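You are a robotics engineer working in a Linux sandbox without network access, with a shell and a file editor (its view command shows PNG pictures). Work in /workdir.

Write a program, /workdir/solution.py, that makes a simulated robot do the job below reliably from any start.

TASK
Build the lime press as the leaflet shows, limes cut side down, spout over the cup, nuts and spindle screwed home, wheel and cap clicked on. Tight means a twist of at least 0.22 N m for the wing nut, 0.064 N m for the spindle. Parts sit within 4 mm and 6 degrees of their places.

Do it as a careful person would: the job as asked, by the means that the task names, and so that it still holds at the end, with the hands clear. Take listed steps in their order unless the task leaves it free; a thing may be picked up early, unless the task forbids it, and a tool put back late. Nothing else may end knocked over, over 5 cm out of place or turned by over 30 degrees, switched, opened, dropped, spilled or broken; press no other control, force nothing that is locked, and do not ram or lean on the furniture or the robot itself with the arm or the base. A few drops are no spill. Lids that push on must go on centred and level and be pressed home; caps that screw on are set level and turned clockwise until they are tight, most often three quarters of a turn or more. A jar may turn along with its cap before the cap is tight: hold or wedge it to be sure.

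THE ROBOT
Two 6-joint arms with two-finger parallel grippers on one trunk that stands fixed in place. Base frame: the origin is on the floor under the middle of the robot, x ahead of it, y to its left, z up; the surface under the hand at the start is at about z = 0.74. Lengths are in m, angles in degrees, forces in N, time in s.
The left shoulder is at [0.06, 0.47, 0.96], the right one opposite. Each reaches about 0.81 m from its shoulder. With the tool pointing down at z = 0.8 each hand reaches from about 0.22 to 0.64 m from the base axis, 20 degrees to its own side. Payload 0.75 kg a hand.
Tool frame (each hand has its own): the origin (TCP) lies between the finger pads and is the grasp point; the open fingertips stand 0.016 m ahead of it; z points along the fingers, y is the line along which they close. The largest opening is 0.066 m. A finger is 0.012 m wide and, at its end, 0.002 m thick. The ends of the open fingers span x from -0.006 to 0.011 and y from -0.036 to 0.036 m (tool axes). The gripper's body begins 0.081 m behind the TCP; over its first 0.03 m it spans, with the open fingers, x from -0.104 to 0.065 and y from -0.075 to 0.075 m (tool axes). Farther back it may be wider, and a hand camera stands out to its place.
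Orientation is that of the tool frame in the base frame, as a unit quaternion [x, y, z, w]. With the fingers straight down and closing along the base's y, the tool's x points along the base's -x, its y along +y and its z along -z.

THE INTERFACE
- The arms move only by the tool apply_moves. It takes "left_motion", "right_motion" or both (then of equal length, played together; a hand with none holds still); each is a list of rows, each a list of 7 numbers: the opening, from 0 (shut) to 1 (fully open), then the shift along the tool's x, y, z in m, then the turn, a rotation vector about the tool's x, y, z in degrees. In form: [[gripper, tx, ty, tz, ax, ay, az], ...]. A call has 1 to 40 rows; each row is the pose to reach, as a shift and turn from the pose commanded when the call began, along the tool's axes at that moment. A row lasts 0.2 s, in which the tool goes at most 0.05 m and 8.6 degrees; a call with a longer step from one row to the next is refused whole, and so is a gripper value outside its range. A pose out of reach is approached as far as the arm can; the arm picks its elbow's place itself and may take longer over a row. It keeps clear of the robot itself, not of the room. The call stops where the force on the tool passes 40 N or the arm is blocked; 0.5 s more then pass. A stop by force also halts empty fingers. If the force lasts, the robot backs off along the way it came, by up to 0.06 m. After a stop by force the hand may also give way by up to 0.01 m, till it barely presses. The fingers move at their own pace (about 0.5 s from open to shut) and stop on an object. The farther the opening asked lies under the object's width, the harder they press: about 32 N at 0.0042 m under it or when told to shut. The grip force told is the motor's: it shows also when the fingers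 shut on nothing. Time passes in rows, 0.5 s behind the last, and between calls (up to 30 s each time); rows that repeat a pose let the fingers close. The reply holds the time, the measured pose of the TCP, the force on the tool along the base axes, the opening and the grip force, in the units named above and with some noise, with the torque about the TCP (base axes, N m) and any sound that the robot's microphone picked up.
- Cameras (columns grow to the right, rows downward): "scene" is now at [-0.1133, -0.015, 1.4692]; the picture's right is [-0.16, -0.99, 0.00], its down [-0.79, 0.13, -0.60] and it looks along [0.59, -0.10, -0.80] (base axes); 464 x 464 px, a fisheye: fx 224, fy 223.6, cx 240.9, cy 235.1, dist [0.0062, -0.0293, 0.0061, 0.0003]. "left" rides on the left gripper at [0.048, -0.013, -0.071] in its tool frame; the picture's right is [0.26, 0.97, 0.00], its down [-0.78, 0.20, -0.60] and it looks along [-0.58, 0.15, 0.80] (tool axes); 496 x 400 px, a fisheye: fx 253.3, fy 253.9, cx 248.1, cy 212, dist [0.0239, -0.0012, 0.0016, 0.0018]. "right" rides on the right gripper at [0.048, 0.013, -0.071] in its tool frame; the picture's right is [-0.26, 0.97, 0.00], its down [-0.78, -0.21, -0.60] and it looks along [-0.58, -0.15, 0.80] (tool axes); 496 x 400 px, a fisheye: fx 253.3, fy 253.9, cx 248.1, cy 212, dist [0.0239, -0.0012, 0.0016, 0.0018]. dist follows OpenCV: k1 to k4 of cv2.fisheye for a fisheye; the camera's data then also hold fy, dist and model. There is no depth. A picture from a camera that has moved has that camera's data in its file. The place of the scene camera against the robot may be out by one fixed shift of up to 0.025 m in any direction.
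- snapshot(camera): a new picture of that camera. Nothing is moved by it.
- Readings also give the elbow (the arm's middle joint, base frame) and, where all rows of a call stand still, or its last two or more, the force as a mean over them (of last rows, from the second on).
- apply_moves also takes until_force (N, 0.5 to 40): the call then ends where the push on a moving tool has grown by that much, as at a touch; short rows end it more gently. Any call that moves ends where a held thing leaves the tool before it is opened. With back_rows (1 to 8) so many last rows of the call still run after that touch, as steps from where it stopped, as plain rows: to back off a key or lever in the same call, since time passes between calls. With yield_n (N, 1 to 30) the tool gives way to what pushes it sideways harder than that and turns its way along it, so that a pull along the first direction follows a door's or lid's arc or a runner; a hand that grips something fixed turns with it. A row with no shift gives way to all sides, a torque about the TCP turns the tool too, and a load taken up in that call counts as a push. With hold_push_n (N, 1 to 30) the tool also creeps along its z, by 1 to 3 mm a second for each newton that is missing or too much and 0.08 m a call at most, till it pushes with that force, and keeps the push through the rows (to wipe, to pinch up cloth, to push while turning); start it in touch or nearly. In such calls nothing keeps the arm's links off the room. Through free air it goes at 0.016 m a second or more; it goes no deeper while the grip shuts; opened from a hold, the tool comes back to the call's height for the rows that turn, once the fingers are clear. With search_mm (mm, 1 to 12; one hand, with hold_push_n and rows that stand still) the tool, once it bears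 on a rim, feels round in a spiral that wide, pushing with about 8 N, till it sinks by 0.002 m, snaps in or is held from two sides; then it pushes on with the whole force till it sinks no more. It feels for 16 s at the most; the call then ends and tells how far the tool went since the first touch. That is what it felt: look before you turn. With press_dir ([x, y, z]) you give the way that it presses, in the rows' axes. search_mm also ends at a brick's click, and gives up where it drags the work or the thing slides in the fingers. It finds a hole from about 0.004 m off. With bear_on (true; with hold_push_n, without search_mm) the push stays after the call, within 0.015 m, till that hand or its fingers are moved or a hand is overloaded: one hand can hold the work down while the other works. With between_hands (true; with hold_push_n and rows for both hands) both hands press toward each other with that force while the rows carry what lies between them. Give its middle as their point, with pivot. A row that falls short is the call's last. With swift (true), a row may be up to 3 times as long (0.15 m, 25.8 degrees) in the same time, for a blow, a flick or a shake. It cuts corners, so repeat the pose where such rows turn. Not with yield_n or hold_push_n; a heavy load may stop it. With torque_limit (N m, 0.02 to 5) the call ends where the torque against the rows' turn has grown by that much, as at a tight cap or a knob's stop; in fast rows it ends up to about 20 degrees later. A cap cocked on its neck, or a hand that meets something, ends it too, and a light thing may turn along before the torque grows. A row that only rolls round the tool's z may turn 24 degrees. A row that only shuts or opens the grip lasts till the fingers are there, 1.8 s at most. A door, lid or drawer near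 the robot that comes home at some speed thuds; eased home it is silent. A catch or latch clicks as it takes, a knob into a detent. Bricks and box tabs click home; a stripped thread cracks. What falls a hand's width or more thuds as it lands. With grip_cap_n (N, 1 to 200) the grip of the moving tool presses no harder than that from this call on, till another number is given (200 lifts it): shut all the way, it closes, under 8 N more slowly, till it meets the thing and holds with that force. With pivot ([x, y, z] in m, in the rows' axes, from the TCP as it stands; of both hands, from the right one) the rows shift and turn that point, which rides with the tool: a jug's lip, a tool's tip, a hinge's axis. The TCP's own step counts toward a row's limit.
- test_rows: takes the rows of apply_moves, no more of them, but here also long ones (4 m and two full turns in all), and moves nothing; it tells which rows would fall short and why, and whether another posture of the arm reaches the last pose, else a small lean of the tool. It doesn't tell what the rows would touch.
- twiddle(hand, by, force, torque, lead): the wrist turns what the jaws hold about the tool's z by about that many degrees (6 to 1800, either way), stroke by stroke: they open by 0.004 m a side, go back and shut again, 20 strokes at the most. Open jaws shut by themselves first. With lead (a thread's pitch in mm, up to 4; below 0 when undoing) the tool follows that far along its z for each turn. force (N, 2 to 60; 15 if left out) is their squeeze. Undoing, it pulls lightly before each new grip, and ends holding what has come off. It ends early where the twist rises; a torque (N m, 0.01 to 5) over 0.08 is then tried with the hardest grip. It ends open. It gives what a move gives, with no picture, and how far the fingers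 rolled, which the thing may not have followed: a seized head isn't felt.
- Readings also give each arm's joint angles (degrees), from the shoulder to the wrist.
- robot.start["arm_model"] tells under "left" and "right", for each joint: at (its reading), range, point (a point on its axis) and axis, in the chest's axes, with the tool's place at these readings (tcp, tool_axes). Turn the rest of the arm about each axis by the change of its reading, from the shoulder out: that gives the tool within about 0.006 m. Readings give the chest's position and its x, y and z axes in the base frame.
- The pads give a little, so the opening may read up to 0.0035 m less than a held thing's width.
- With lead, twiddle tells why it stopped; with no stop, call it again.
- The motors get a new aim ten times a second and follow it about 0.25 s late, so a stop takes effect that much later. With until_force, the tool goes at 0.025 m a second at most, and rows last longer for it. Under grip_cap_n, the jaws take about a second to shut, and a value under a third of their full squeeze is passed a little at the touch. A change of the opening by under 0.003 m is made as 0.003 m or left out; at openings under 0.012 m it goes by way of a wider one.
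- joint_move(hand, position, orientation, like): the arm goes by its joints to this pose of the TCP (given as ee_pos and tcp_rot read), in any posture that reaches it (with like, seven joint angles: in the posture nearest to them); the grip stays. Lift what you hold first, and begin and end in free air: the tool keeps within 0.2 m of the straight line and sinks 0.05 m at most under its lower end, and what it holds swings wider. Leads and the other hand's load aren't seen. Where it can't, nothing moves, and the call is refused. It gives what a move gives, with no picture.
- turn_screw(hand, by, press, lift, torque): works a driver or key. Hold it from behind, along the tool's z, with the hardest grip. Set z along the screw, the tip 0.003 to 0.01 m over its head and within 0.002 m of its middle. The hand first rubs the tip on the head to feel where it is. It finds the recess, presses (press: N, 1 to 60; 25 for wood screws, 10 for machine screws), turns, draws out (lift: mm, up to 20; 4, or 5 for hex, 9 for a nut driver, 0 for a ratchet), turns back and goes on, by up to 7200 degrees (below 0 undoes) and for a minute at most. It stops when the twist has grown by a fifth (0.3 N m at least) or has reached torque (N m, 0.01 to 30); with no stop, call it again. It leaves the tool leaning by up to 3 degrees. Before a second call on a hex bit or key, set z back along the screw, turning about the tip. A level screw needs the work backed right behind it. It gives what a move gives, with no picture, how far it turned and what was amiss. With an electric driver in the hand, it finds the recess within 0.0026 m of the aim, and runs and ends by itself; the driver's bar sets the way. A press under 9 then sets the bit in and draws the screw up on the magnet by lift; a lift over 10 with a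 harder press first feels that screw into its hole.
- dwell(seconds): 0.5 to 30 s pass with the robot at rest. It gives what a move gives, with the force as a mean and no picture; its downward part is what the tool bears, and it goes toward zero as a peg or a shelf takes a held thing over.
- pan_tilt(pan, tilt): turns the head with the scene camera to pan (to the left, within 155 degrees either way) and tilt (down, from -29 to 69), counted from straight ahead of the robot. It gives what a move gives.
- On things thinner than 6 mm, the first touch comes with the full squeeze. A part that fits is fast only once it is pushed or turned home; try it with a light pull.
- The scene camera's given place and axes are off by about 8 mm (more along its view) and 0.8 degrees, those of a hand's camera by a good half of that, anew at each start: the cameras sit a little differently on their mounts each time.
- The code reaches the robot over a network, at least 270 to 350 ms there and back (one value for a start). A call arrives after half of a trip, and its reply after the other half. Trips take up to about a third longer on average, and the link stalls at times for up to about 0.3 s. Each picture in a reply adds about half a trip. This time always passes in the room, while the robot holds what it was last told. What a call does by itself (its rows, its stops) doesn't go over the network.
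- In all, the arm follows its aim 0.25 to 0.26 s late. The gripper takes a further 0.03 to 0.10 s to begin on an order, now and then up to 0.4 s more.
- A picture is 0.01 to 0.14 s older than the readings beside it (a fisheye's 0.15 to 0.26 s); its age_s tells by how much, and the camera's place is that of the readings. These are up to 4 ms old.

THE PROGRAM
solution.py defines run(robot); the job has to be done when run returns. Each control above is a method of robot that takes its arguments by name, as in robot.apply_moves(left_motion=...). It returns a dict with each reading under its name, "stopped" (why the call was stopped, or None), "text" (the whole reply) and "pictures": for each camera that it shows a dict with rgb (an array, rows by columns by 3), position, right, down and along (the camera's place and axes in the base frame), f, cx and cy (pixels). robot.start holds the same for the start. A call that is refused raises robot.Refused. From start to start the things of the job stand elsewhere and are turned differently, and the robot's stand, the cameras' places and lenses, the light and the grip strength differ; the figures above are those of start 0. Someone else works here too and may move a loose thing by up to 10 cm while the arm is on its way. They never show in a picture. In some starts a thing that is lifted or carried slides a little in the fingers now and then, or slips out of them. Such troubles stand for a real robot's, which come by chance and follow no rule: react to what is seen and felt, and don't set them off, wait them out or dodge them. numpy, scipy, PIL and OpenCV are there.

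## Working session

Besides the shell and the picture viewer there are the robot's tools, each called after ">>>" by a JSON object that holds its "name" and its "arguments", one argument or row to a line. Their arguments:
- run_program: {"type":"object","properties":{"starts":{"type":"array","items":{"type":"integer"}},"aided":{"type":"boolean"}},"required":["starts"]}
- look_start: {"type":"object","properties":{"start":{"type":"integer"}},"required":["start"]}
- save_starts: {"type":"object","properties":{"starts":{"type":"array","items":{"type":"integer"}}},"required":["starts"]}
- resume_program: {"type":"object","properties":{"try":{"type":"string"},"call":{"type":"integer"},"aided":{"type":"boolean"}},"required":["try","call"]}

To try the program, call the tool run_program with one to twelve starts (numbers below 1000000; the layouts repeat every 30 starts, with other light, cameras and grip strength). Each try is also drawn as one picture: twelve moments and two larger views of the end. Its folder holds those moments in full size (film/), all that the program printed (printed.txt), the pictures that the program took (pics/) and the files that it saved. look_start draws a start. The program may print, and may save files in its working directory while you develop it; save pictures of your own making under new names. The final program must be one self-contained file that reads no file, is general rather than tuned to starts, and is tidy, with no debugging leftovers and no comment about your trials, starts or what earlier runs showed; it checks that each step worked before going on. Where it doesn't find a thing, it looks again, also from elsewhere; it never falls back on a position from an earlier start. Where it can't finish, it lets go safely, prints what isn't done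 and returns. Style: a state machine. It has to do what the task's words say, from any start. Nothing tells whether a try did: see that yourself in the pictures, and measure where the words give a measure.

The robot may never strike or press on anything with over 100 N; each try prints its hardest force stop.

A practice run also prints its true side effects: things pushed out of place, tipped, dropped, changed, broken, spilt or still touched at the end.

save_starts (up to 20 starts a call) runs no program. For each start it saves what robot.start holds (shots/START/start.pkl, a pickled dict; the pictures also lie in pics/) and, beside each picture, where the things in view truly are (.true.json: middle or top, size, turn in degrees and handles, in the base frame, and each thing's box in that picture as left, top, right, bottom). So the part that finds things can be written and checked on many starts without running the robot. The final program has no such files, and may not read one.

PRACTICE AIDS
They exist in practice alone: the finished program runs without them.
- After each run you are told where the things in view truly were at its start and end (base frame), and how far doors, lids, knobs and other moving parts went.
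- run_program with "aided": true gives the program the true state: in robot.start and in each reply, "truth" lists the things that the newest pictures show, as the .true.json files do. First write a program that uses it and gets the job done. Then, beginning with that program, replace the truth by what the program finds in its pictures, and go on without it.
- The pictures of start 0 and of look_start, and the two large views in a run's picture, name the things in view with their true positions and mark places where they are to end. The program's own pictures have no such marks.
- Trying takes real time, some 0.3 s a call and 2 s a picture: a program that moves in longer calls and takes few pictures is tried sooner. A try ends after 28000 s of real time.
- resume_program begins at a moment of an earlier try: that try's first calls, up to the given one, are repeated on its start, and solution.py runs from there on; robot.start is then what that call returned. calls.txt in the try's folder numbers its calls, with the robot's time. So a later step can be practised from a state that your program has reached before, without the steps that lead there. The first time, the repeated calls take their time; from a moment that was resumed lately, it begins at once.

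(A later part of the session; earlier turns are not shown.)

```bash
cd /workdir && wc -l src/* && cat src/00_head.py src/10_arm.py
```

```text
   124 src/00_head.py
   224 src/10_arm.py
   115 src/15_shapes.py
    84 src/16_parts.py
   135 src/20_view.py
   118 src/30_calib.py
    93 src/40_fit.py
   242 src/50_find.py
   134 src/55_grasps.py
   320 src/60_plan.py
   217 src/70_cell.py
   468 src/80_job.py
  2274 total
"""Builds the lime screw press with two arms and their hand cameras."""
import itertools
from collections import Counter
from dataclasses import dataclass, field, replace
from functools import cached_property

import cv2
import numpy as np
from scipy.optimize import linear_sum_assignment
from scipy.spatial.transform import Rotation

MM = 0.001
DEG = np.pi / 180
TABLE = 0.74
X, Y, Z = np.eye(3)


class Failed(Exception):
    """A step did not work out."""


class Lost(Failed):
    """A thing has to be looked for anew."""

    def __init__(self, thing, why="isn't where it should be"):
        super().__init__(f"the {thing.name} {why}")
        self.thing = thing


# ---------------------------------------------------------------- geometry

def turn(axis, angle):
    """Rotation matrices about an axis; the angle may be an array."""
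    angle = np.asarray(angle, float)[..., None, None]
    k = np.cross(np.eye(3), unit(np.asarray(axis, float)))
    return np.eye(3) + np.sin(angle) * k + (1 - np.cos(angle)) * (k @ k)


def pose(place=(0, 0, 0), axes=np.eye(3)):
    place = np.asarray(place, float)
    out = np.zeros(np.broadcast_shapes(place.shape[:-1], axes.shape[:-2]) + (4, 4))
    out[..., :3, :3], out[..., :3, 3], out[..., 3, 3] = axes, place, 1
    return out


def inverse(frame):
    back = np.swapaxes(frame[..., :3, :3], -1, -2)
    return pose(-(back @ frame[..., :3, 3:])[..., 0], back)


def carry(frame, points):
    """Points given in a frame, in the frame's parent."""
    points = np.asarray(points, float)
    moved = np.atleast_2d(points) @ np.swapaxes(frame[..., :3, :3], -1, -2) + frame[..., None, :3, 3]
    return moved[..., 0, :] if points.ndim == 1 else moved


def shifted(frame, by):
    return pose(frame[..., :3, 3] + by, frame[..., :3, :3])


def twist(step):
    """The pose of a shift and a rotation vector."""
    return pose(step[:3], cv2.Rodrigues(np.array(step[3:], float))[0])


def rotation_vector(axes):
    return Rotation.from_matrix(axes).as_rotvec()


def length(vector):
    return np.linalg.norm(vector, axis=-1)


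def unit(vector):
    return vector / (length(vector)[..., None] + 1e-12)


def wrap(angle):
    return (angle + np.pi) % (2 * np.pi) - np.pi


def bearing(vector):
    return np.arctan2(vector[..., 1], vector[..., 0])


def angle_between(a, b):
    return np.arccos(np.clip((unit(a) * unit(b)).sum(-1), -1, 1))


def swing(a, b):
    """The least turn that brings one direction into another."""
    return turn(np.cross(a, b), angle_between(a, b))


def swung(axes, toward):
    """The axes swung so that their z points in a direction."""
    return swing(axes[:, 2], toward) @ axes


def pointing_down(yaw=0.0, lean=0.0, roll=0.0):
    """Tool axes with the fingers down, the tips leaning toward the yaw direction."""
    return turn(Z, yaw) @ turn(Y, -np.asarray(lean)) @ turn(X, roll) @ np.diag([-1.0, 1.0, -1.0])


def between(start, end, step=0.025, angle=5 * DEG):
    """Poses along the straight way from start (left out) to end."""
    way = end[:3, 3] - start[:3, 3]
    spin = rotation_vector(start[:3, :3].T @ end[:3, :3])
    count = int(np.ceil(max(length(way) / step, length(spin) / angle, 1)))
    share = np.arange(1, count + 1)[:, None] / count
    return pose(start[:3, 3] + share * way, start[:3, :3] @ Rotation.from_rotvec(share * spin).as_matrix())


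def robust_fit(misses, start, sigma, scale, rounds=3):
    """Gauss-Newton with Cauchy weights; sigma is each unknown's spread about zero."""
    x = np.array(start, float)
    for _ in range(rounds):
        miss = misses(x)
        slope = np.array([(misses(x + step) - miss) / 1e-3 for step in np.diag(sigma * 1e-3)]).T
        weighted = slope.T / (1 + (miss / scale) ** 2)
        normal = weighted @ slope + np.eye(len(x))
        x -= sigma * np.linalg.solve(normal, weighted @ miss + x / sigma)
    return x


# ---------------------------------------------------------------- arms

UPPER_ARM = np.array([0.05955, 0, 0.3])
FOREARM = 0.3
HAND = 0.1997
FULL_OPENING = 0.066
JOINT_LOW = np.array([-120, -100, 22, -130, 6, -170]) * DEG
JOINT_HIGH = np.array([120, 71, 172, 130, 122, 170]) * DEG
WRIST_REACH = 0.585
BEARING = 9


def chain(shoulder, q):
    """Elbow, wrist, joint axes and tool pose for joint angles q (..., 6)."""
    q = np.moveaxis(np.asarray(q), -1, 0)
    waist = turn(Z, q[0])
    elbow = shoulder + waist @ turn(Y, q[1]) @ UPPER_ARM
    fore = waist @ turn(Y, q[1] + q[2])
    wrist = elbow + FOREARM * fore[..., 2]
    rolled = fore @ turn(Z, q[3])
    tool = rolled @ turn(Y, q[4]) @ turn(Z, q[5])
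    axes = np.stack([waist[..., 2], waist[..., 1], waist[..., 1],
                     fore[..., 2], rolled[..., 1], tool[..., 2]], -2)
    return elbow, wrist, axes, pose(wrist + HAND * tool[..., 2], tool)


def joints_for(shoulder, tool):
    """Joint angles for tool poses, with the elbow up and the wrist bent down; NaN where they are out of reach."""
    wrist = tool[..., :3, 3] - HAND * tool[..., :3, 2] - shoulder
    upper, bend = length(UPPER_ARM), np.arctan2(UPPER_ARM[0], UPPER_ARM[2])
    cosine = (length(wrist) ** 2 - upper ** 2 - FOREARM ** 2) / (2 * upper * FOREARM)
    fold = np.arccos(np.where(np.abs(cosine) <= 1, cosine, np.nan))
    waist = bearing(wrist)
    lift = (np.arctan2(length(wrist[..., :2]), wrist[..., 2]) - bend
            - np.arctan2(FOREARM * np.sin(fold), upper + FOREARM * np.cos(fold)))
    m = np.swapaxes(turn(Z, waist) @ turn(Y, lift + fold + bend), -1, -2) @ tool[..., :3, :3]
    return np.stack([waist, lift, fold + bend, np.arctan2(m[..., 1, 2], m[..., 0, 2]),
                     np.arccos(np.clip(m[..., 2, 2], -1, 1)), np.arctan2(m[..., 2, 1], -m[..., 2, 0])], -1)


def joint_margin(q):
    """Angle left to the nearest joint limit, the stretched elbow or the straight wrist."""
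    return np.nan_to_num(np.minimum(q - JOINT_LOW, JOINT_HIGH - q).min(-1), nan=-1)


def jacobian(shoulder, q):
    elbow, wrist, axes, tool = chain(shoulder, q)
    pivots = np.array([shoulder, shoulder, elbow, wrist, wrist, wrist])
    return np.hstack([np.cross(axes, tool[:3, 3] - pivots), axes]).T


def weight_torques(shoulder, q):
    """Rough torque of the arm's own weight about each joint."""
    elbow, wrist, axes, tool = chain(shoulder, q)
    hand = wrist + 0.1 * tool[..., :3, 2]
    at_wrist = 6.0 * (hand - wrist)
    at_elbow = 6.0 * (hand - elbow) + 4.4 * (wrist - elbow)
    at_shoulder = at_elbow + 17.0 * (elbow - shoulder)
    levers = np.stack([at_shoulder, at_shoulder, at_elbow, at_wrist, at_wrist, at_wrist], -2)
    return (axes * np.cross(levers, -Z)).sum(-1)


class Arm:
    """One arm. Poses are true ones: the motors' offsets and their friction are allowed for."""

    def __init__(self, robot, side):
        self.robot, self.side = robot, side
        self.sign = 1 if side == "left" else -1
        self.shoulder = np.array(robot.start["chest position"]) + [0.06, 0.47 * self.sign, 0]
        self.reading_signs = np.array([-self.sign, 1, 1, -self.sign, 1, -self.sign])
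        self.offset, self.sag = np.zeros(6), np.zeros(6)
        self.take_reading(robot.start)
        picture = robot.start["pictures"][side]
        self.mount = inverse(self.tool) @ given_camera(picture)
        self.aim = self.motor.copy()
        self.wanted = self.motor.copy()
        self.heading = np.zeros(6)
        self.learnt_lag = np.zeros((2, 6))
        self.grip, self.snapped = 1.0, False

    def take_reading(self, reply):
        """Merges the joint, elbow and tool readings into the motors' angles."""
        self.reply = reply
        read = {name: np.array(reply[f"{self.side}_{name}"])
                for name in ("joint angles", "ee_pos", "tcp_rot", "elbow", "opening", "grip_force", "contact_force")}
        q = np.delete(read["joint angles"], 2) * DEG * self.reading_signs
        elbow, _, axes, tool = chain(self.shoulder, q)
        spin = rotation_vector(Rotation.from_quat(read["tcp_rot"]).as_matrix() @ tool[:3, :3].T)
        elbow_slope = np.cross(axes, elbow - self.shoulder).T * [1, 1, 0, 0, 0, 0]
        slope = np.vstack([jacobian(self.shoulder, q), elbow_slope, np.eye(6)])
        miss = np.concatenate([read["ee_pos"] - tool[:3, 3], spin, read["elbow"] - elbow, np.zeros(6)])
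        noise = np.repeat([0.1 * MM, 0.05 * DEG, 0.2 * MM, 0.04 * DEG, 0.04 * DEG], 3)
        self.motor = q + np.linalg.lstsq(slope / noise[:, None], miss / noise, rcond=None)[0]
        self.opening, self.squeeze = float(read["opening"]), float(read["grip_force"])
        self.force = read["contact_force"]

    def true_angles(self, motor):
        return motor + self.offset + self.sag * weight_torques(self.shoulder, motor)

    def motor_angles(self, q):
        return q - self.offset - self.sag * weight_torques(self.shoulder, q - self.offset)

    def tool_at(self, q):
        return chain(self.shoulder, q)[3]

    @property
    def q(self):
        return self.true_angles(self.motor)

    @property
    def tool(self):
        return self.tool_at(self.q)

    def solve(self, tool):
        return joints_for(self.shoulder, tool)

    def lag(self, motor, heading):
        """How far the joints stay from their aim after moving the given way."""
        load = weight_torques(self.shoulder, motor)
        bias = np.array([0, 0.35 + 0.105 * load[1], 0.12 * load[2], 0.05, 0.12, 0]) * DEG
        width = np.array([0.15, 0.55 + 0.02 * load[1], 0.45, 0.2, 0.25, 0.15]) * DEG
        return bias + self.learnt_lag[0] - heading * (width + self.learnt_lag[1])

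    def play(self, rows, **options):
        """One call of rows; returns why the robot stopped or fell short, or None."""
        self.take_reading(self.robot.apply_moves(**{f"{self.side}_motion": rows}, **options))
        self.listen(self.reply)
        stopped = self.reply["stopped"] or ("out of reach" if "out of reach" in self.reply["text"] else None)
        if stopped:
            self.lose_aim()
        return stopped

    def listen(self, reply):
        self.snapped = self.snapped or any(sound in str(reply.get("heard")) for sound in ("snap", "click"))

    def send(self, aims, **options):
        """Plays motor aims as rows."""
        tools = self.tool_at(np.array([self.aim, *aims]))
        steps = np.concatenate([tools[:1], *[between(a, b, 0.048, 8.4 * DEG) for a, b in zip(tools, tools[1:])]])
        for first in range(0, len(steps) - 1, 40):
            if stopped := self.play(self.rows(steps[first], steps[first + 1:first + 41]), **options):
                return stopped
        self.aim = aims[-1]
        return None

    def rows(self, start, tools):
        steps = inverse(start) @ tools
        turns = rotation_vector(steps[:, :3, :3]) / DEG
        return np.column_stack([np.full(len(steps), self.grip), steps[:, :3, 3], turns]).tolist()

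    def lose_aim(self):
        """After a stop the robot aims at about where it is."""
        self.wanted = self.motor.copy()
        self.heading = np.zeros(6)
        self.aim = self.motor - self.lag(self.motor, self.heading)

    def relax(self):
        """Takes the push off by aiming at where the arm is."""
        self.wanted, self.heading = self.motor.copy(), np.zeros(6)
        self.send([self.motor - self.lag(self.motor, self.heading)] * 2)

    def aims_for(self, path):
        """Motor aims that make the joints pass through the true angles of a path."""
        aims = []
        for motor in self.motor_angles(np.asarray(path)):
            self.heading = np.clip(self.heading + (motor - self.wanted) / (0.05 * DEG), -1, 1)
            self.wanted = motor
            aims.append(motor - self.lag(motor, self.heading))
        return aims

    def follow(self, path, rest=1, free=True, **options):
        """Moves through true joint angles. In free air the lag at the end is learnt."""
        aims = self.aims_for(path)
        stopped = self.send(aims + aims[-1:] * rest, **options)
        if free and rest and not stopped and self.force[2] < BEARING:
            self.learn_lag()
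        return stopped

    def learn_lag(self):
        miss = np.clip(self.motor - self.wanted, -0.6 * DEG, 0.6 * DEG)
        self.learnt_lag += [0.3 * miss, -0.05 * miss * self.heading]
        self.learnt_lag = np.clip(self.learnt_lag, [[-1.5 * DEG], [-0.15 * DEG]], [[1.5 * DEG], [0.4 * DEG]])
        self.wanted = self.motor.copy()

    def line(self, goal, step=0.02, level_first=False):
        """True joint angles along the straight way to a tool pose, or first across and then down to it."""
        stops = [self.tool_at(self.true_angles(self.wanted)), goal]
        if level_first:
            stops.insert(1, shifted(goal, (stops[0] - goal)[2, 3] * Z))
        path = self.solve(np.concatenate([between(a, b, step) for a, b in zip(stops, stops[1:])]))
        if joint_margin(path).min() < -3 * DEG:
            raise Failed(f"the {self.side} arm can't reach")
        return path

    def jump(self, q):
        """Goes by the joints to true angles; afterwards the aim is known exactly."""
        self.wanted = self.motor_angles(q)
        self.heading = np.zeros(6)
        aim = self.wanted - self.lag(self.wanted, self.heading)
        tool = self.tool_at(aim)
        like = np.insert(aim * self.reading_signs / DEG, 2, 0)
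        self.take_reading(self.robot.joint_move(
            hand=self.side, position=tool[:3, 3].tolist(),
            orientation=Rotation.from_matrix(tool[:3, :3]).as_quat().tolist(), like=like.tolist()))
        self.aim, self.wanted = aim, self.motor.copy()

    def roll(self, angle, step, advance=0.0, **options):
        """Sets the fingers, advances along the hand's axis and turns about it."""
        angles = np.linspace(0, angle, int(abs(angle) / step) + 2)[0 if advance else 1:]
        rows = [[self.grip] + [0] * 6] + [[self.grip, 0, 0, advance, 0, 0, float(angle / DEG)] for angle in angles]
        self.aim, self.wanted = (self.solve(self.tool_at(q) @ pose(advance * Z)) + [0, 0, 0, 0, 0, angle]
                                 for q in (self.aim, self.wanted))
        return self.play(rows, **options)

    def set_opening(self, width, rest=2, **options):
        self.grip = float(np.clip(width / FULL_OPENING, 0, 1))
        self.send([self.aim] * rest, **options)

    def look(self):
        reply = self.robot.snapshot(camera=self.side)
        self.listen(reply)
        return View(reply["pictures"][self.side], self)
```

```bash
cd /workdir && cat src/70_cell.py
```

```text
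# ---------------------------------------------------------------- the work cell: moving and looking

SIGHT = unit(np.array([-0.3, 0, 0.95]))
SEEN = 0.2


def refit(thing, views, others, *spreads, upright=False):
    """Fits a thing anew to close views and gives the score. Of several spreads, a wider one has to fit clearly
    better; the first may take a thing to stand upright. A round thing keeps its turn about its axis."""
    near = [other for other in others if other is not thing
            and length(other.middle - thing.middle) < 0.08 + thing.kind.radius + other.kind.radius]
    starts = [thing.frame] * len(spreads)
    if thing.name == "lime":
        spreads = [spread * [1, 1, 1, 0.02, 0.02, 0.02] for spread in spreads]
    if upright and angle_between(thing.frame[:3, 2], Z) < 20 * DEG:
        starts[0] = pose(thing.middle, swung(thing.frame[:3, :3], Z)) @ pose(-thing.kind.middle)
    fits = [fit_pose(thing.kind, start, views, spread, near) for start, spread in zip(starts, spreads)]
    frame, score = fits[np.argmax([score - 0.025 * index for index, (_, score) in enumerate(fits)])]
    if len(symmetries(thing.name)) > 2:
        frame[:3, :3] = swung(thing.frame[:3, :3], frame[:3, 2])
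    thing.frame = frame
    return score


def settle(thing, others):
    """Levels a thing that seems a little tilted, and raises it if it seems sunk into what it lies on."""
    ups = (np.array(thing.kind.rests)[:, 2] @ symmetries(thing.name)[:, :3, :3]).reshape(-1, 3) @ thing.frame[:3, :3].T
    up = ups[ups[:, 2].argmax()]
    if angle_between(up, Z) < 15 * DEG:
        thing.frame = pose(thing.middle, swing(up, Z) @ thing.frame[:3, :3]) @ pose(-thing.kind.middle)
    thing.frame = shifted(thing.frame, np.clip(support_under(thing, others) - thing.points[:, 2].min(), 0, 0.008) * Z)


class Cell:
    """The arms and what is known of the things on the table."""

    def __init__(self, robot):
        self.robot = robot
        self.arms = [Arm(robot, "left"), Arm(robot, "right")]
        self.things, self.area = [], WORK_AREA.copy()
        self.held, self.in_hand, self.gripped = None, None, None

    def named(self, name):
        return [thing for thing in self.things if thing.name == name]

    @property
    def base(self):
        return self.named("base")[0]

    def besides(self, *things):
        return [thing for thing in self.things if thing not in things]

    def terrain(self, *without):
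        return Terrain(self.besides(self.held, *without), self.arms)

    def move(self, arm, path, **options):
        """Follows postures through free air; a stop or an emptied hand is trouble."""
        width = arm.opening
        stopped = arm.follow(path, **options)
        if self.held and arm.grip == 0:
            self.held.frame = arm.tool @ self.in_hand
            if arm.opening < max(width - 6 * MM, 0.8 * MM):
                dropped, self.held = self.held, None
                raise Lost(dropped)
        if stopped:
            raise Failed(f"the {arm.side} arm was stopped: {stopped}")

    def go(self, arm, tool, step=0.015, rest=2, level_first=False):
        self.move(arm, arm.line(tool, step, level_first), rest=rest)
        miss = (arm.tool - tool)[:3, 3]
        if arm.force[2] > 1.6 * BEARING and miss[2] > 2 * MM or rest and length(miss) > 13 * MM:
            raise Failed(f"the {arm.side} hand has met something")

    def ease(self, arm, tool, heights, within, step=0.002):
        """Comes down through heights (mm) over a pose in small steps, each of which corrects the one before."""
        for height in heights:
            self.go(arm, shifted(tool, height * MM * Z), step, rest=1)
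        for _ in range(4):
            if length((arm.tool - tool)[:2, 3]) < within:
                break
            self.go(arm, shifted(tool, heights[-1] * MM * Z), step, rest=1)

    def touch(self, arm, tool, step=0.002, rest=2):
        """Moves toward a pose that something may be in the way of."""
        self.move(arm, arm.line(tool, step), rest=rest, free=False)

    def bear_down(self, arm, most, force=BEARING, step=2.5 * MM):
        """Lowers the hand in steps until it presses with a force or something has snapped on."""
        top = arm.tool
        for depth in np.arange(step, most + step, step):
            if arm.force[2] > force or arm.snapped:
                break
            self.touch(arm, shifted(top, -depth * Z), step / 2, rest=1)

    def lift(self, arm, least, step=0.01, rest=0):
        """Draws the hand up until it and its load are above whatever lies under them."""
        gap = self.terrain().gaps(carry(arm.tool, self.load(arm)), 1).min()
        low, rise = arm.tool[2, 3], np.clip(0.008 - gap, least, 0.11)
        heights = np.linspace(low, low + rise, int(rise / step) + 2)[1:]
        self.move(arm, [raised(arm, arm.q, height) for height in heights], rest=rest)

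    def load(self, arm):
        """Points of the hand and of what it holds, in the tool frame."""
        points = hand_points(arm.opening)
        if self.held and arm.grip == 0:
            surface = self.held.kind.points
            points = np.concatenate([points, carry(self.in_hand, surface[::len(surface) // 300 + 1])])
        return points

    def travel(self, arm, tool, alone=True):
        """Takes an arm to a tool pose over everything in the way, the other arm being parked first."""
        if alone:
            self.park(self.arms[arm is self.arms[0]])
        self.move(arm, route(arm, arm.q, arm.solve(tool), self.terrain(), self.load(arm)), rest=3)

    def park(self, arm):
        if length(arm.tool[:3, 3] - parking(arm)[:3, 3]) > 0.03:
            self.travel(arm, parking(arm), alone=False)

    def beside(self, arm, tool, rise):
        """A pose above a tool pose and to one side, for a second angle of view, with a free way across."""
        sides = np.array([(0, 0.03, 0), (0, -0.03, 0), (0.025, 0, 0), (-0.025, 0, 0), (0, 0, 0)]) @ tool[:3, :3].T
        terrain, points, options = self.terrain(), np.concatenate([self.load(arm), hand_points(0)]), []
        for side, extra in itertools.product(sides * [1, 1, 0], (0, 0.02, 0.045)):
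            tools = shifted(tool, np.outer((1, 0.5, 0), side) + (rise + extra) * Z)
            q, cost = posture_cost(arm, tools, 0)
            if np.isfinite(cost).all():
                cramped = 40 / (terrain.room(arm, q, points).min() + 1.001)
                options.append((cost[0] + cramped + 100 * extra + 130 * (0.03 - length(side)), tools[0]))
        return min(options, key=lambda option: option[0], default=(0, tool))[1]

    def look_at(self, point, distance, count=2, avoid=()):
        """Pictures of a point, from directions that differ from each other and from those to avoid."""
        axes = pointing_down(np.arange(0, 360, 20)[:, None] * DEG, np.array([-20, -5, 10, 25, 40]) * DEG)
        axes, terrain, options = axes.reshape(-1, 3, 3), self.terrain(), []
        for arm, farther in itertools.product(self.arms, (0, 0.05, 0.1)):
            tools = pose(point - axes @ (SIGHT * (distance + farther) + arm.mount[:3, 3]), axes)
            q, cost = posture_cost(arm, tools, 0)
            able = np.flatnonzero(np.isfinite(cost))
            for index in able[terrain.room(arm, q[able], hand_points(FULL_OPENING)) == MARGINS[-1]]:
                line = point + np.linspace(0.015, distance + farther, 60)[:, None] * -(axes[index] @ SIGHT)
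                options.append((cost[index] + 30 * farther + 4 * (terrain.gaps(line).min() < 0), arm, tools[index]))
        views, rays = [], list(avoid)
        while options and len(views) < count:
            _, arm, tool = min(options, key=lambda option: option[0] + sum(
                8 * max(1 - angle_between(option[2][:3, :3] @ SIGHT, ray) / (40 * DEG), 0) for ray in rays))
            options = [option for option in options if option[1] is arm]
            arm.grip = 1.0
            self.travel(arm, tool)
            views.append(arm.look())
            rays.append(tool[:3, :3] @ SIGHT)
        return views

    def inspect(self, thing):
        """Finds from near by how a thing lies that is about at its known place; tells whether it is there."""
        views = self.look_at(thing.middle, 0.13 + thing.kind.radius)
        if views:
            thing.score = judge(thing, views, self.things)
        if views and thing.score < SURE and thing.kind.small:
            thing.score = explore(thing, views, self.things)
        return thing.score > SURE

    def sight_spout(self, pan):
        """Finds from some way off how the pan lies and where its spout points."""
        views = self.look_at(carry(pan.frame, np.array([0.085, 0, 0.026])), 0.2)
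        if refit(pan, views, self.things, freedom(4, 1.5, 0.5, 3), freedom(8, 6, 5, 3), upright=True) > SEEN:
            aim_spout(pan, views)
        if refit(pan, views, self.things, freedom(1.5, 1, 0.5, 3)) < SEEN:
            raise Lost(pan)
        return views

    def track_press(self, views, spread):
        """Fits the base anew and takes what is built on it along; a held part may hide too much of it for that."""
        base, built = self.base, [thing for thing in self.things if thing.seat]
        before = base.frame
        if refit(base, views, self.besides(self.held), spread) < SEEN:
            base.frame = before
            if not self.held and not built:
                raise Lost(base)
        for thing in built:
            thing.frame = base.frame @ inverse(before) @ thing.frame

    def look_past_held(self, arm):
        """A picture, by which it is fitted how the held thing lies in the hand."""
        thing, view = self.held, arm.look()
        thing.frame = view.tool @ self.gripped
        axes, lever = view.tool[:3, :3], thing.middle - carry(view.tool, np.array([PAD_MIDDLE, 0, 10]) * MM)
        about_pads = np.block([[axes, np.cross(axes.T, lever).T], [0 * axes, axes]]) * np.repeat([MM, DEG], 3)
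        if refit(thing, [view], [], about_pads * (2.5, 1.2, 1.5, 2, 3, 2.5), about_pads * (7, 2, 7, 6, 20, 8)) > SEEN:
            self.in_hand = inverse(view.tool) @ thing.frame
            slide = self.in_hand @ inverse(self.gripped)
            if length(slide[:3, 3]) > 3.5 * MM or length(rotation_vector(slide[:3, :3])) > 5 * DEG:
                self.gripped = self.in_hand
        thing.frame = view.tool @ self.in_hand
        view.load = [Thing(thing.name, thing.frame)]
        return view


def parking(arm):
    return pose((0.3, 0.4 * arm.sign, 1.03), pointing_down())


def move_both(arms, paths):
    """Takes both arms along tool poses together."""
    rows = {}
    for arm, tools in zip(arms, paths):
        aims = arm.aims_for(arm.solve(np.array([*tools, tools[-1], tools[-1]])))
        rows[f"{arm.side}_motion"] = arm.rows(arm.tool_at(arm.aim), arm.tool_at(np.array(aims)))
        arm.aim = aims[-1]
    reply = arms[0].robot.apply_moves(**rows)
    for arm in arms:
        arm.take_reading(reply)
        if reply["stopped"]:
            arm.lose_aim()
    return reply["stopped"]
```

```bash
cd /workdir && cat src/80_job.py
```

```text
# ---------------------------------------------------------------- the job, as a state machine

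SURVEY = [(0.30, 0.40, 0.96, 0, 0, 0), (0.45, 0.43, 0.87, 35, 0, -20), (0.54, 0.40, 0.96, 0, 12, 0),
          (0.42, 0.36, 0.90, -95, 0, 0), (0.47, 0.24, 1.0, -15, 8, 0), (0.36, 0.27, 0.99, -30, -15, 20),
          (0.30, 0.12, 1.0, -20, 0, 0), (0.36, 0.04, 1.02, -50, 25, 0)]
EVERYTHING = [name for name in KINDS for _ in range(COUNTS.get(name, 1))]
AROUND = np.array([(1, 0, 0), (0, 1, 0), (-0.6, 0, 0), (0, -1, 0)]) * 0.13
HOPS = np.array([(0, 0), (0, 0), (1, 0), (-1, 0), (0, 1), (0, -1), (2, 0), (-2, 0),
                 (1, 1), (-1, -1), (1, -1), (-1, 1)]) * 0.9 * MM
MOST_TROUBLES, MOST_TRIES = 30, 5


class Job(Cell):
    """Each state does one step, checks it and returns the next state."""

    def __init__(self, robot):
        super().__init__(robot)
        self.views, self.leads, self.transfer, self.way = [], [], None, None
        self.lost, self.rejected, self.pan_in_doubt = None, None, False
        self.troubles, self.tries, self.mishaps, self.doubts = 0, Counter(), Counter(), []

    def run(self):
        state = self.survey
        while state:
            state = self.step(state)

    def step(self, state):
        try:
            return state()
        except (Failed, self.robot.Refused, ValueError, IndexError) as trouble:
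            print(f"{state.__name__}: {trouble}")
            self.troubles, self.pan_in_doubt = self.troubles + 1, bool(self.transfer and self.transfer.seat)
            if isinstance(trouble, Lost):
                self.forget(trouble.thing)
            if self.transfer:
                self.mishaps[self.transfer.arm, self.transfer.grasp] += 1
            excess = self.troubles - MOST_TROUBLES
            return self.recover if excess < 4 else self.abandon if excess == 4 else self.report

    def recover(self):
        """Gets the hands clear after trouble and puts down what is still held."""
        for arm in self.arms:
            if arm.grip == 0 and not self.held:
                arm.set_opening(arm.opening + 2 * TIGHT_GAP)
            if arm.tool[2, 3] < TABLE + 0.26:
                self.lift(arm, 0.03)
        if not self.held:
            return self.choose
        terrain = self.terrain()
        staging = staging_frames(self.held, self.arms, terrain.maps[0] > 0, self.area)
        self.transfer = plan_put_down(self.transfer, terrain, staging)
        return self.put_down

    def abandon(self):
        """Lowers what is still held until it bears on something and lets go of it there."""
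        if self.held:
            self.bear_down(self.transfer.arm, 0.35, step=8 * MM)
            self.let_go(self.transfer.arm, TIGHT_GAP, 0.05)
        return self.finish

    def forget(self, thing):
        """Notes where to look for a thing that is gone: at its place, around there, and all over the table."""
        self.things.remove(thing)
        self.lost, self.rejected, thing.seat = thing, None, None
        spot = thing.middle - max(self.terrain().gaps(thing.middle), 0) * Z
        self.leads = [[spot, spot], np.array([*spot[:2], TABLE]) + AROUND, self.all_over()]

    def all_over(self):
        (x0, y0), (_, y1) = self.area
        return [np.array([x, y, TABLE]) for y in np.linspace(y0 + 0.05, y1 - 0.1, 6) for x in (x0 + 0.07, x0 + 0.28)]

    def search(self):
        """Takes new pictures of the next places where missing things may be."""
        self.views = []
        for spot in self.leads.pop(0):
            self.views += self.look_at(spot, 0.22, 1, [view.frame[:3, 2] for view in self.views[-1:]])
        return self.locate

    def missing(self):
        names = list(EVERYTHING)
        for thing in self.things:
            names.remove(thing.name)
        return names

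    def survey(self):
        """Looks the table over with both hand cameras and calibrates the arms by these pictures."""
        for arm in self.arms:
            arm.jump(arm.solve(parking(arm)))
        self.views = []
        for arm in self.arms:
            for x, y, z, yaw, lean, roll in SURVEY:
                if z > 0.98 > arm.tool[2, 3]:
                    self.go(arm, shifted(arm.tool, 0.08 * Z), 0.02, rest=0)
                axes = pointing_down(yaw * arm.sign * DEG, lean * DEG, roll * arm.sign * DEG)
                self.go(arm, pose((x, y * arm.sign, z), axes), 0.03, rest=3)
                self.views.append(arm.look())
            self.go(arm, parking(arm), 0.03)
        calibrate(self.arms, self.views)
        self.area[0, 0] = table_edge(self.views)
        return self.locate

    def locate(self):
        """Finds what is missing in the latest views and takes a close look at what is doubtful."""
        area = np.array([[self.area[0, 0] - 0.03, WORK_AREA[0, 1]], WORK_AREA[1]])
        if self.lost and self.views:
            self.find_again(self.lost)
        found = find(self.missing(), self.views, self.things, area) if self.views else []
        first = not self.things
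        self.things += found
        if first and found:
            sideways = np.concatenate([thing.points[:, 1] for thing in found])
            self.area = np.array([[self.area[0, 0], sideways.min()], [0.76, sideways.max() + 0.17]])
            self.leads = [self.all_over()]
        for thing in found:
            if thing.score < 0.3 and thing.name not in (*FIXTURES, "base") and not self.inspect(thing):
                self.things.remove(thing)
        for thing in self.things:
            if thing.seat and "base" in [thing.name for thing in found]:
                thing.frame = thing.seat.on(self.base)
        return self.choose

    def find_again(self, thing):
        """Looks for a lost thing where it was last and in its seat."""
        self.lost, seat = None, self.next_seat()
        rivals = [thing]
        if seat and seat.name == thing.name and self.named("base"):
            rivals.append(Thing(thing.name, seat.on(self.base)))
        scores = [(explore if thing.kind.small else judge)(rival, self.views, self.things) for rival in rivals]
        if max(scores) > SURE:
            self.things.append(rivals[np.argmax(scores)])

    def next_seat(self):
        return next((seat for seat in SEATS if not any(thing.seat is seat for thing in self.things)), None)

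    def choose(self):
        """Decides on the next step."""
        self.transfer = None
        if self.pan_in_doubt and not any(bar.seat for bar in self.named("crossbar")):
            for pan in self.named("pan"):
                pan.seat = None
        seat, self.pan_in_doubt = self.next_seat(), False
        if seat is None or self.troubles > MOST_TROUBLES or self.tries[seat] >= MOST_TRIES:
            return self.finish
        for thing in self.named(seat.name) if self.named("base") else []:
            if not thing.seat and (state := self.finish_seating(thing, seat)):
                return state
        if self.leads and set(self.missing()) - set(FIXTURES):
            return self.search
        loose = [thing for thing in self.named(seat.name) if not thing.seat]
        if not loose or not self.named("base"):
            self.tries[seat] += 2
            self.leads = [self.all_over()]
            return self.search
        if seat is SEATS[0] and not np.isfinite(base_awkwardness(self.base.frame, self.arms[0])):
            if self.way is None:
                self.way = plan_drag(self.base, self.things, self.arms, self.area)
            in_the_way = [thing for thing in self.things
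                          if thing.name not in (*FIXTURES, "base") and swept(self.way, thing.points).any()]
            if not in_the_way:
                return self.drag
            return self.plan(in_the_way[0], next(seat for seat in SEATS if seat.name == in_the_way[0].name), False)
        return self.plan(min(loose, key=lambda thing: length(seat.offset(thing, self.base))), seat, True)

    def finish_seating(self, thing, seat):
        """The state that goes on with a thing that is already about in its seat, if there is one."""
        offset = seat.offset(thing, self.base)
        if length(offset[:2]) > 5 or thing.frame[2, 2] < 0.96:
            return None
        if thing.name in THREADS and offset[2] < seat.entry:
            state = self.regrip
        elif abs(offset[2]) < 4 and thing is not self.rejected:
            state = self.check
        elif abs(offset[2]) < 3 and thing.name == "pan":
            state = self.turn_pan
        else:
            return None
        self.tries[seat] += state != self.check
        self.transfer = Transfer(self.arms[0], thing, seat)
        return state

    def plan(self, thing, seat, at_once):
        if thing.name == "pan":
            self.sight_spout(thing)
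        settle(thing, self.things)
        terrain = self.terrain(thing)
        taken = (terrain.maps[0] > 0) | (not at_once and swept_cells(self.way))
        staging = staging_frames(thing, self.arms, taken, self.area)
        self.transfer = plan_transfer(thing, seat, self.base, self.arms, terrain, staging, self.mishaps, at_once)
        return self.pick

    def drag(self):
        """Slides the base by its two rods to where the left arm reaches all of it from above."""
        way, self.way, base = self.way, None, self.base
        _, holds = rod_holds(way, self.arms, self.terrain(base))
        if holds is None:
            raise Failed("the rods can't be reached")
        tools = []
        for arm, hold in zip(self.arms, holds):
            arm.grip = 0.5
            self.travel(arm, shifted(base.frame @ hold, 0.05 * Z), alone=arm is self.arms[0])
            self.track_press([arm.look()], freedom(8, 3, 0.7, 2))
            tools.append(base.frame @ hold)
        for arm, tool in zip(self.arms, tools):
            self.ease(arm, tool, (8, 0), 1.5 * MM)
            arm.set_opening(0)
        stopped = any(abs(arm.opening - 7.6 * MM) > 3 * MM for arm in self.arms)
        steps = slide(way[0], way[-1], 30) @ inverse(way[0])
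        steps = np.array([steps[0]] * 4 + [*steps] + [steps[-1]] * 3)
        steps[1:-1, 2, 3] += np.minimum(0.005 * np.minimum(np.arange(1, 36), np.arange(35, 0, -1) * 2), 0.018)
        stopped = stopped or move_both(self.arms, [steps @ tool for tool in tools])
        if not stopped:
            base.frame = way[-1]
        for arm in self.arms:
            arm.set_opening(0.03)
        for arm in self.arms:
            self.go(arm, shifted(arm.tool, 0.05 * Z))
        self.track_press([self.arms[0].look()], freedom(20, 3, 0.7, 8))
        self.park(self.arms[1])
        return self.choose

    def pick(self):
        self.grip()
        self.lift(self.transfer.arm, 0.025, 0.008)
        return self.insert if self.transfer.seat else self.put_down

    def grip(self):
        """Looks at the thing from two places and grips it."""
        arm, thing, grasp = self.transfer.arm, self.transfer.thing, self.transfer.grasp
        hold, planned = self.transfer.start_turn @ grasp.tool, thing.frame
        tool = planned @ hold
        over = (thing.points[:, 2].max() - carry(tool, FINGER_END * MM * Z)[2] + 0.01) * Z
        terrain, q = self.terrain(thing), arm.solve(tool)[None]
        gap = max(np.linspace(TIGHT_GAP, FINGER_GAP, 4), key=lambda gap: min(
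            gap, (terrain.room(arm, q, hand_points(opening_for(grasp, gap)))[0] + 2) * MM))
        arm.grip = 1.0
        self.travel(arm, self.beside(arm, shifted(tool, over), 0.015))
        views = [arm.look()]
        spin = 0.3 if thing.name == "pan" else 8
        if refit(thing, views, self.things, freedom(8, 2, 0.5, spin), freedom(8, 4, 8, spin), upright=True) < SEEN:
            thing.frame = planned
        arm.grip = opening_for(grasp, gap) / FULL_OPENING
        self.go(arm, shifted(tool, over + (thing.frame - planned)[:3, 3] * [1, 1, 0]), rest=3, level_first=True)
        views.append(arm.look())
        if refit(thing, views, self.things, freedom(3, 2.5, 0.5, spin), freedom(4, 4, 6, spin), upright=True) < SEEN:
            thing.frame = planned
            raise Lost(thing)
        tool = thing.frame @ hold
        self.ease(arm, tool, [over[2] / MM - 4], gap - 2.5 * MM, 0.004)
        self.ease(arm, tool, [4], 1.3 * MM, 0.004)
        self.touch(arm, tool)
        before = arm.tool
        arm.set_opening(0)
        if abs(arm.opening + 1.5 * MM - grasp.width) > 4 * MM or arm.opening < 0.5 * MM:
            raise Failed(f"the {thing.name} isn't gripped")
        self.in_hand = inverse(before) @ thing.frame @ self.transfer.start_turn
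        self.in_hand[1, 3] -= carry(self.in_hand, carry(grasp.tool, (PAD_MIDDLE * MM, 0, 0.01)))[1]
        self.held, self.gripped, self.rejected, thing.seat = thing, self.in_hand, None, None

    def let_go(self, arm, gap, rise):
        """Opens the fingers a little and draws the hand straight up."""
        thing, self.held = self.held, None
        thing.frame = arm.tool @ self.in_hand
        arm.set_opening(min(max(arm.opening, self.transfer.grasp.width) + 2 * gap, FULL_OPENING))
        self.go(arm, shifted(arm.tool, rise * Z), 0.01, rest=3)

    def put_down(self):
        """Sets the held thing on a free place of the table."""
        arm, thing, goal = self.transfer.arm, self.held, self.transfer.goal
        self.travel(arm, shifted(goal @ inverse(self.in_hand), 0.025 * Z))
        self.look_past_held(arm)
        tool = goal @ inverse(self.in_hand)
        self.ease(arm, tool, [6], 3 * MM, 0.005)
        self.touch(arm, shifted(tool, -1.5 * MM * Z))
        self.let_go(arm, TIGHT_GAP, 0.04)
        thing.frame = goal
        if refit(thing, [arm.look()], self.things, freedom(5, 2, 4, 10)) < SEEN:
            raise Lost(thing)
        return self.choose

    def aim_at_seat(self, arm, views, spread):
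        """The frame that the held thing is to get, by fresh fits of it, the press and the part it goes into."""
        seat = self.transfer.seat
        self.track_press(views, spread)
        goal = seat.on(self.base) @ self.transfer.end_turn
        for guide in self.named(seat.guide):
            refit(guide, views, self.besides(self.held), freedom(1.5, 0.7, 0.3, 0.3))
            goal[:2, 3] += (guide.frame - guide.seat.on(self.base))[:2, 3]
        return goal

    def insert(self):
        """Brings the held thing over its seat, lines it up by sight and lowers it in."""
        arm, thing, seat = self.transfer.arm, self.held, self.transfer.seat

        def tool(height, shift=np.zeros(3)):
            return goal @ pose(height * MM * Z) @ inverse(self.in_hand) @ pose(shift)

        self.tries[seat] += 1
        arm.snapped = False
        goal = seat.on(self.base) @ self.transfer.end_turn
        self.travel(arm, self.beside(arm, tool(seat.entry + 10), 0.018))
        views = [self.look_past_held(arm)]
        goal = self.aim_at_seat(arm, views, freedom(8, 4, 0.7, 2))
        probe = max(seat.release, seat.entry - 5)
        for count, hop in enumerate(HOPS):
            shift = np.array([*hop, 0])
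            self.go(arm, tool(seat.entry + 9), 0.008, rest=3, level_first=count == 0)
            views = [views[0], self.look_past_held(arm)]
            goal = self.aim_at_seat(arm, views, freedom(1.5, 1.5, 0.4, 0.5))
            self.ease(arm, tool(seat.entry, shift), (5.5, 2.5), seat.play * 0.55 * MM)
            self.touch(arm, tool(probe - 1, shift))
            feet = np.zeros((1, 3))
            if thing.name == "crossbar":  # it swings in the fingers instead of stopping the hand
                self.look_past_held(arm)
                feet = np.outer(POSTS, Y) * MM
            if arm.snapped or carry(inverse(goal) @ thing.frame, feet)[:, 2].max() / MM < (seat.entry + probe) / 2:
                break
        else:
            raise Failed(f"the {thing.name} doesn't go in")
        if thing.name in THREADS:
            self.bear_down(arm, probe * MM)
            return self.screw
        if probe > seat.release:
            self.touch(arm, tool(seat.release - 1, shift), 0.005)
        if thing.name in PUSH_FITS:
            return self.click
        self.let_go(arm, RELEASE_GAP if thing.name == "lime" else TIGHT_GAP, (seat.entry - seat.release + 25) * MM)
        return self.check

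    def turn_pan(self):
        """Takes the seated pan by its spout and swings that over the cup."""
        arm, pan, seat = self.transfer.arm, self.transfer.thing, self.transfer.seat
        costs, _ = grasp_costs(arm, "spout", slide(pan.frame, seat.on(self.base), 3), self.terrain(pan))
        self.transfer.grasp = GRASPS["spout"][costs.max(0).argmin()]
        self.grip()
        tools = slide(pan.frame, pose(pan.frame[:3, 3], self.base.frame[:3, :3]), 15) @ inverse(self.in_hand)
        self.move(arm, arm.solve(tools), rest=2, free=False)
        self.let_go(arm, TIGHT_GAP, 0.05)
        return self.check

    def click(self):
        """Pushes the held wheel or cap onto the spindle's pin until it snaps on."""
        arm, thing, seat = self.transfer.arm, self.held, self.transfer.seat
        self.bear_down(arm, 0.035, PUSH_FITS[thing.name], 3 * MM)
        arm.relax()
        if not arm.snapped:
            self.look_past_held(arm)
            if seat.offset(thing, self.base)[2] > 3.5:
                raise Failed(f"the {thing.name} doesn't go on")
        self.let_go(arm, TIGHT_GAP, 0.035)
        return self.check if arm.snapped else self.press

    def press(self):
        """Presses with the fingertips on a wheel or cap that the grip was too weak to push home."""
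        arm, thing = self.transfer.arm, self.transfer.thing
        refit(thing, [arm.look()], self.things, freedom(2, 4, 2, 1))
        top = np.array([*thing.middle[:2], thing.points[:, 2].max()])
        tool = pose(top, swung(arm.tool[:3, :3], -Z)) @ pose(np.array([-PAD_MIDDLE, 0, -FINGER_END]) * MM)
        arm.set_opening(13 * MM if thing.name == "wheel" else 0)
        self.ease(arm, tool, (14, 3), 0.7 * MM)
        self.bear_down(arm, 0.04, 34, 3 * MM)
        arm.relax()
        self.go(arm, shifted(arm.tool, 0.025 * Z))
        return self.check

    def regrip(self):
        """Takes hold, along its axis, of a part that stands in its thread."""
        arm, thing, seat = self.transfer.arm, self.transfer.thing, self.transfer.seat
        if self.held:
            self.let_go(arm, FINGER_GAP, 0.045)
        grasp, turns = GRASPS[thing.name][0], symmetries(thing.name)
        thing.frame[:3, :3] = swung(thing.frame[:3, :3], Z)
        rolls = arm.solve(thing.frame @ turns @ grasp.tool)[:, 5]
        self.transfer = Transfer(arm, thing, seat, grasp, turns[np.abs(rolls + 80 * DEG).argmin()])
        self.grip()
        return self.screw

    def screw(self):
        """Turns a nut or the spindle down its thread, stroke by stroke, until the twist tells that it is tight."""
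        arm, thing, grasp = self.transfer.arm, self.transfer.thing, self.transfer.grasp
        if grasp is not GRASPS[thing.name][0]:
            return self.regrip
        thread, self.held = THREADS[thing.name], None
        for count in range(thread.strokes):
            tight = self.stroke(arm, thread)
            thing.frame = arm.tool @ self.in_hand
            if tight:
                arm.set_opening(thread.opening)
                self.go(arm, shifted(arm.tool, 0.04 * Z), 0.01, rest=3)
                return self.check
            if abs(arm.opening + 1.5 * MM - grasp.width) > 4 * MM:
                raise Failed(f"the {thing.name} isn't gripped")
            arm.grip = thread.opening / FULL_OPENING
            arm.roll(-thread.sweep, 23 * DEG)
            if count % 3 == 0:
                self.follow_thread(arm, thing, grasp)
        raise Failed(f"the {thing.name} doesn't get tight")

    @staticmethod
    def stroke(arm, thread):
        """Shuts the fingers and turns to the end of the sweep; tells whether the part has become tight."""
        arm.grip, advance = 0, thread.pitch * (thread.sweep / 2 - arm.wanted[5]) / (2 * np.pi)
        while (angle := thread.sweep / 2 - arm.wanted[5]) > 2 * DEG:
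            if (arm.roll(angle, 14 * DEG, advance, torque_limit=thread.tight)
                    and arm.roll(28 * DEG, 2 * DEG, torque_limit=1.5 * thread.tight)):
                return True
            advance = 0.0
        return False

    def follow_thread(self, arm, thing, grasp):
        """Looks how far a threaded part has got and sets the open fingers about it anew."""
        views = [arm.look()]
        self.track_press(views, freedom(2, 1.5, 0.4, 0.5))
        thing.frame[:2, 3] = self.transfer.seat.on(self.base)[:2, 3]
        if refit(thing, views, self.things, freedom(1, 3, 0.5, 8), upright=True) < SEEN:
            raise Failed(f"the {thing.name} isn't on its thread")
        tools = thing.frame @ symmetries(thing.name) @ grasp.tool
        tool = tools[(tools[:, :3, 0] @ arm.tool[:3, 0]).argmax()]
        self.go(arm, pose(tool[:3, 3], swung(tool[:3, :3], -Z)), 0.002, rest=1)
        self.in_hand = inverse(arm.tool) @ thing.frame

    def check(self):
        """Looks whether the thing sits in its seat."""
        arm, thing, seat = self.transfer.arm, self.transfer.thing, self.transfer.seat
        if thing.name == "pan":
            views = self.sight_spout(thing)
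        elif self.transfer.grasp is None:
            views = self.look_at(thing.middle, 0.16)
        else:
            arm.set_opening(FULL_OPENING)
            views = [arm.look()]
            self.travel(arm, self.beside(arm, arm.tool, 0.005))
            views.append(arm.look())
        self.track_press(views, freedom(3, 2, 0.5, 1))
        goal = seat.on(self.base) @ self.transfer.end_turn
        if thing.name in THREADS:
            goal[:3, :3] = swung(thing.frame[:3, :3], goal[:3, 2])
        spreads = freedom(2, 1.2, 0.7, 1), freedom(5, 1.2 if thing.name == "lime" else 6, 6, 3)
        start = thing.frame = thing.frame if thing.name == "pan" else goal
        if refit(thing, views, self.things, *spreads, upright=True) < SEEN:
            thing.frame = start
            if refit(thing, self.look_at(thing.middle, 0.16), self.things, *spreads, upright=True) < SEEN:
                raise Lost(thing)
        off = inverse(goal) @ thing.frame
        miss = length(off[:3, 3] * ([0.8, 0.8, 0] if thing.name == "lime" else 1)) / (3 * MM)
        miss = max(miss, length(rotation_vector(off[:3, :3]) * [1, 1, thing.name != "nut"]) / (4 * DEG))
        if thing.name in PUSH_FITS:
            miss = 0 if arm.snapped else max(miss, 1)
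        if miss < 1 or miss < 2 and self.tries[seat] > 2:
            thing.seat, self.pan_in_doubt = seat, thing.name in ("sieve", "plate")
            self.doubts += [f"the {thing.name} may not be quite home"] * bool(miss >= 1)
        else:
            self.rejected = thing
        return self.choose

    def finish(self):
        for arm in self.arms:
            self.park(arm)
        return self.report

    def report(self):
        undone = [seat.name for seat in SEATS if not any(thing.seat is seat for thing in self.things)]
        print(*([f"not done: {', '.join(undone)}"] if undone else ["the press is built"]), *self.doubts, sep="; ")


def run(robot):
    Job(robot).run()
```

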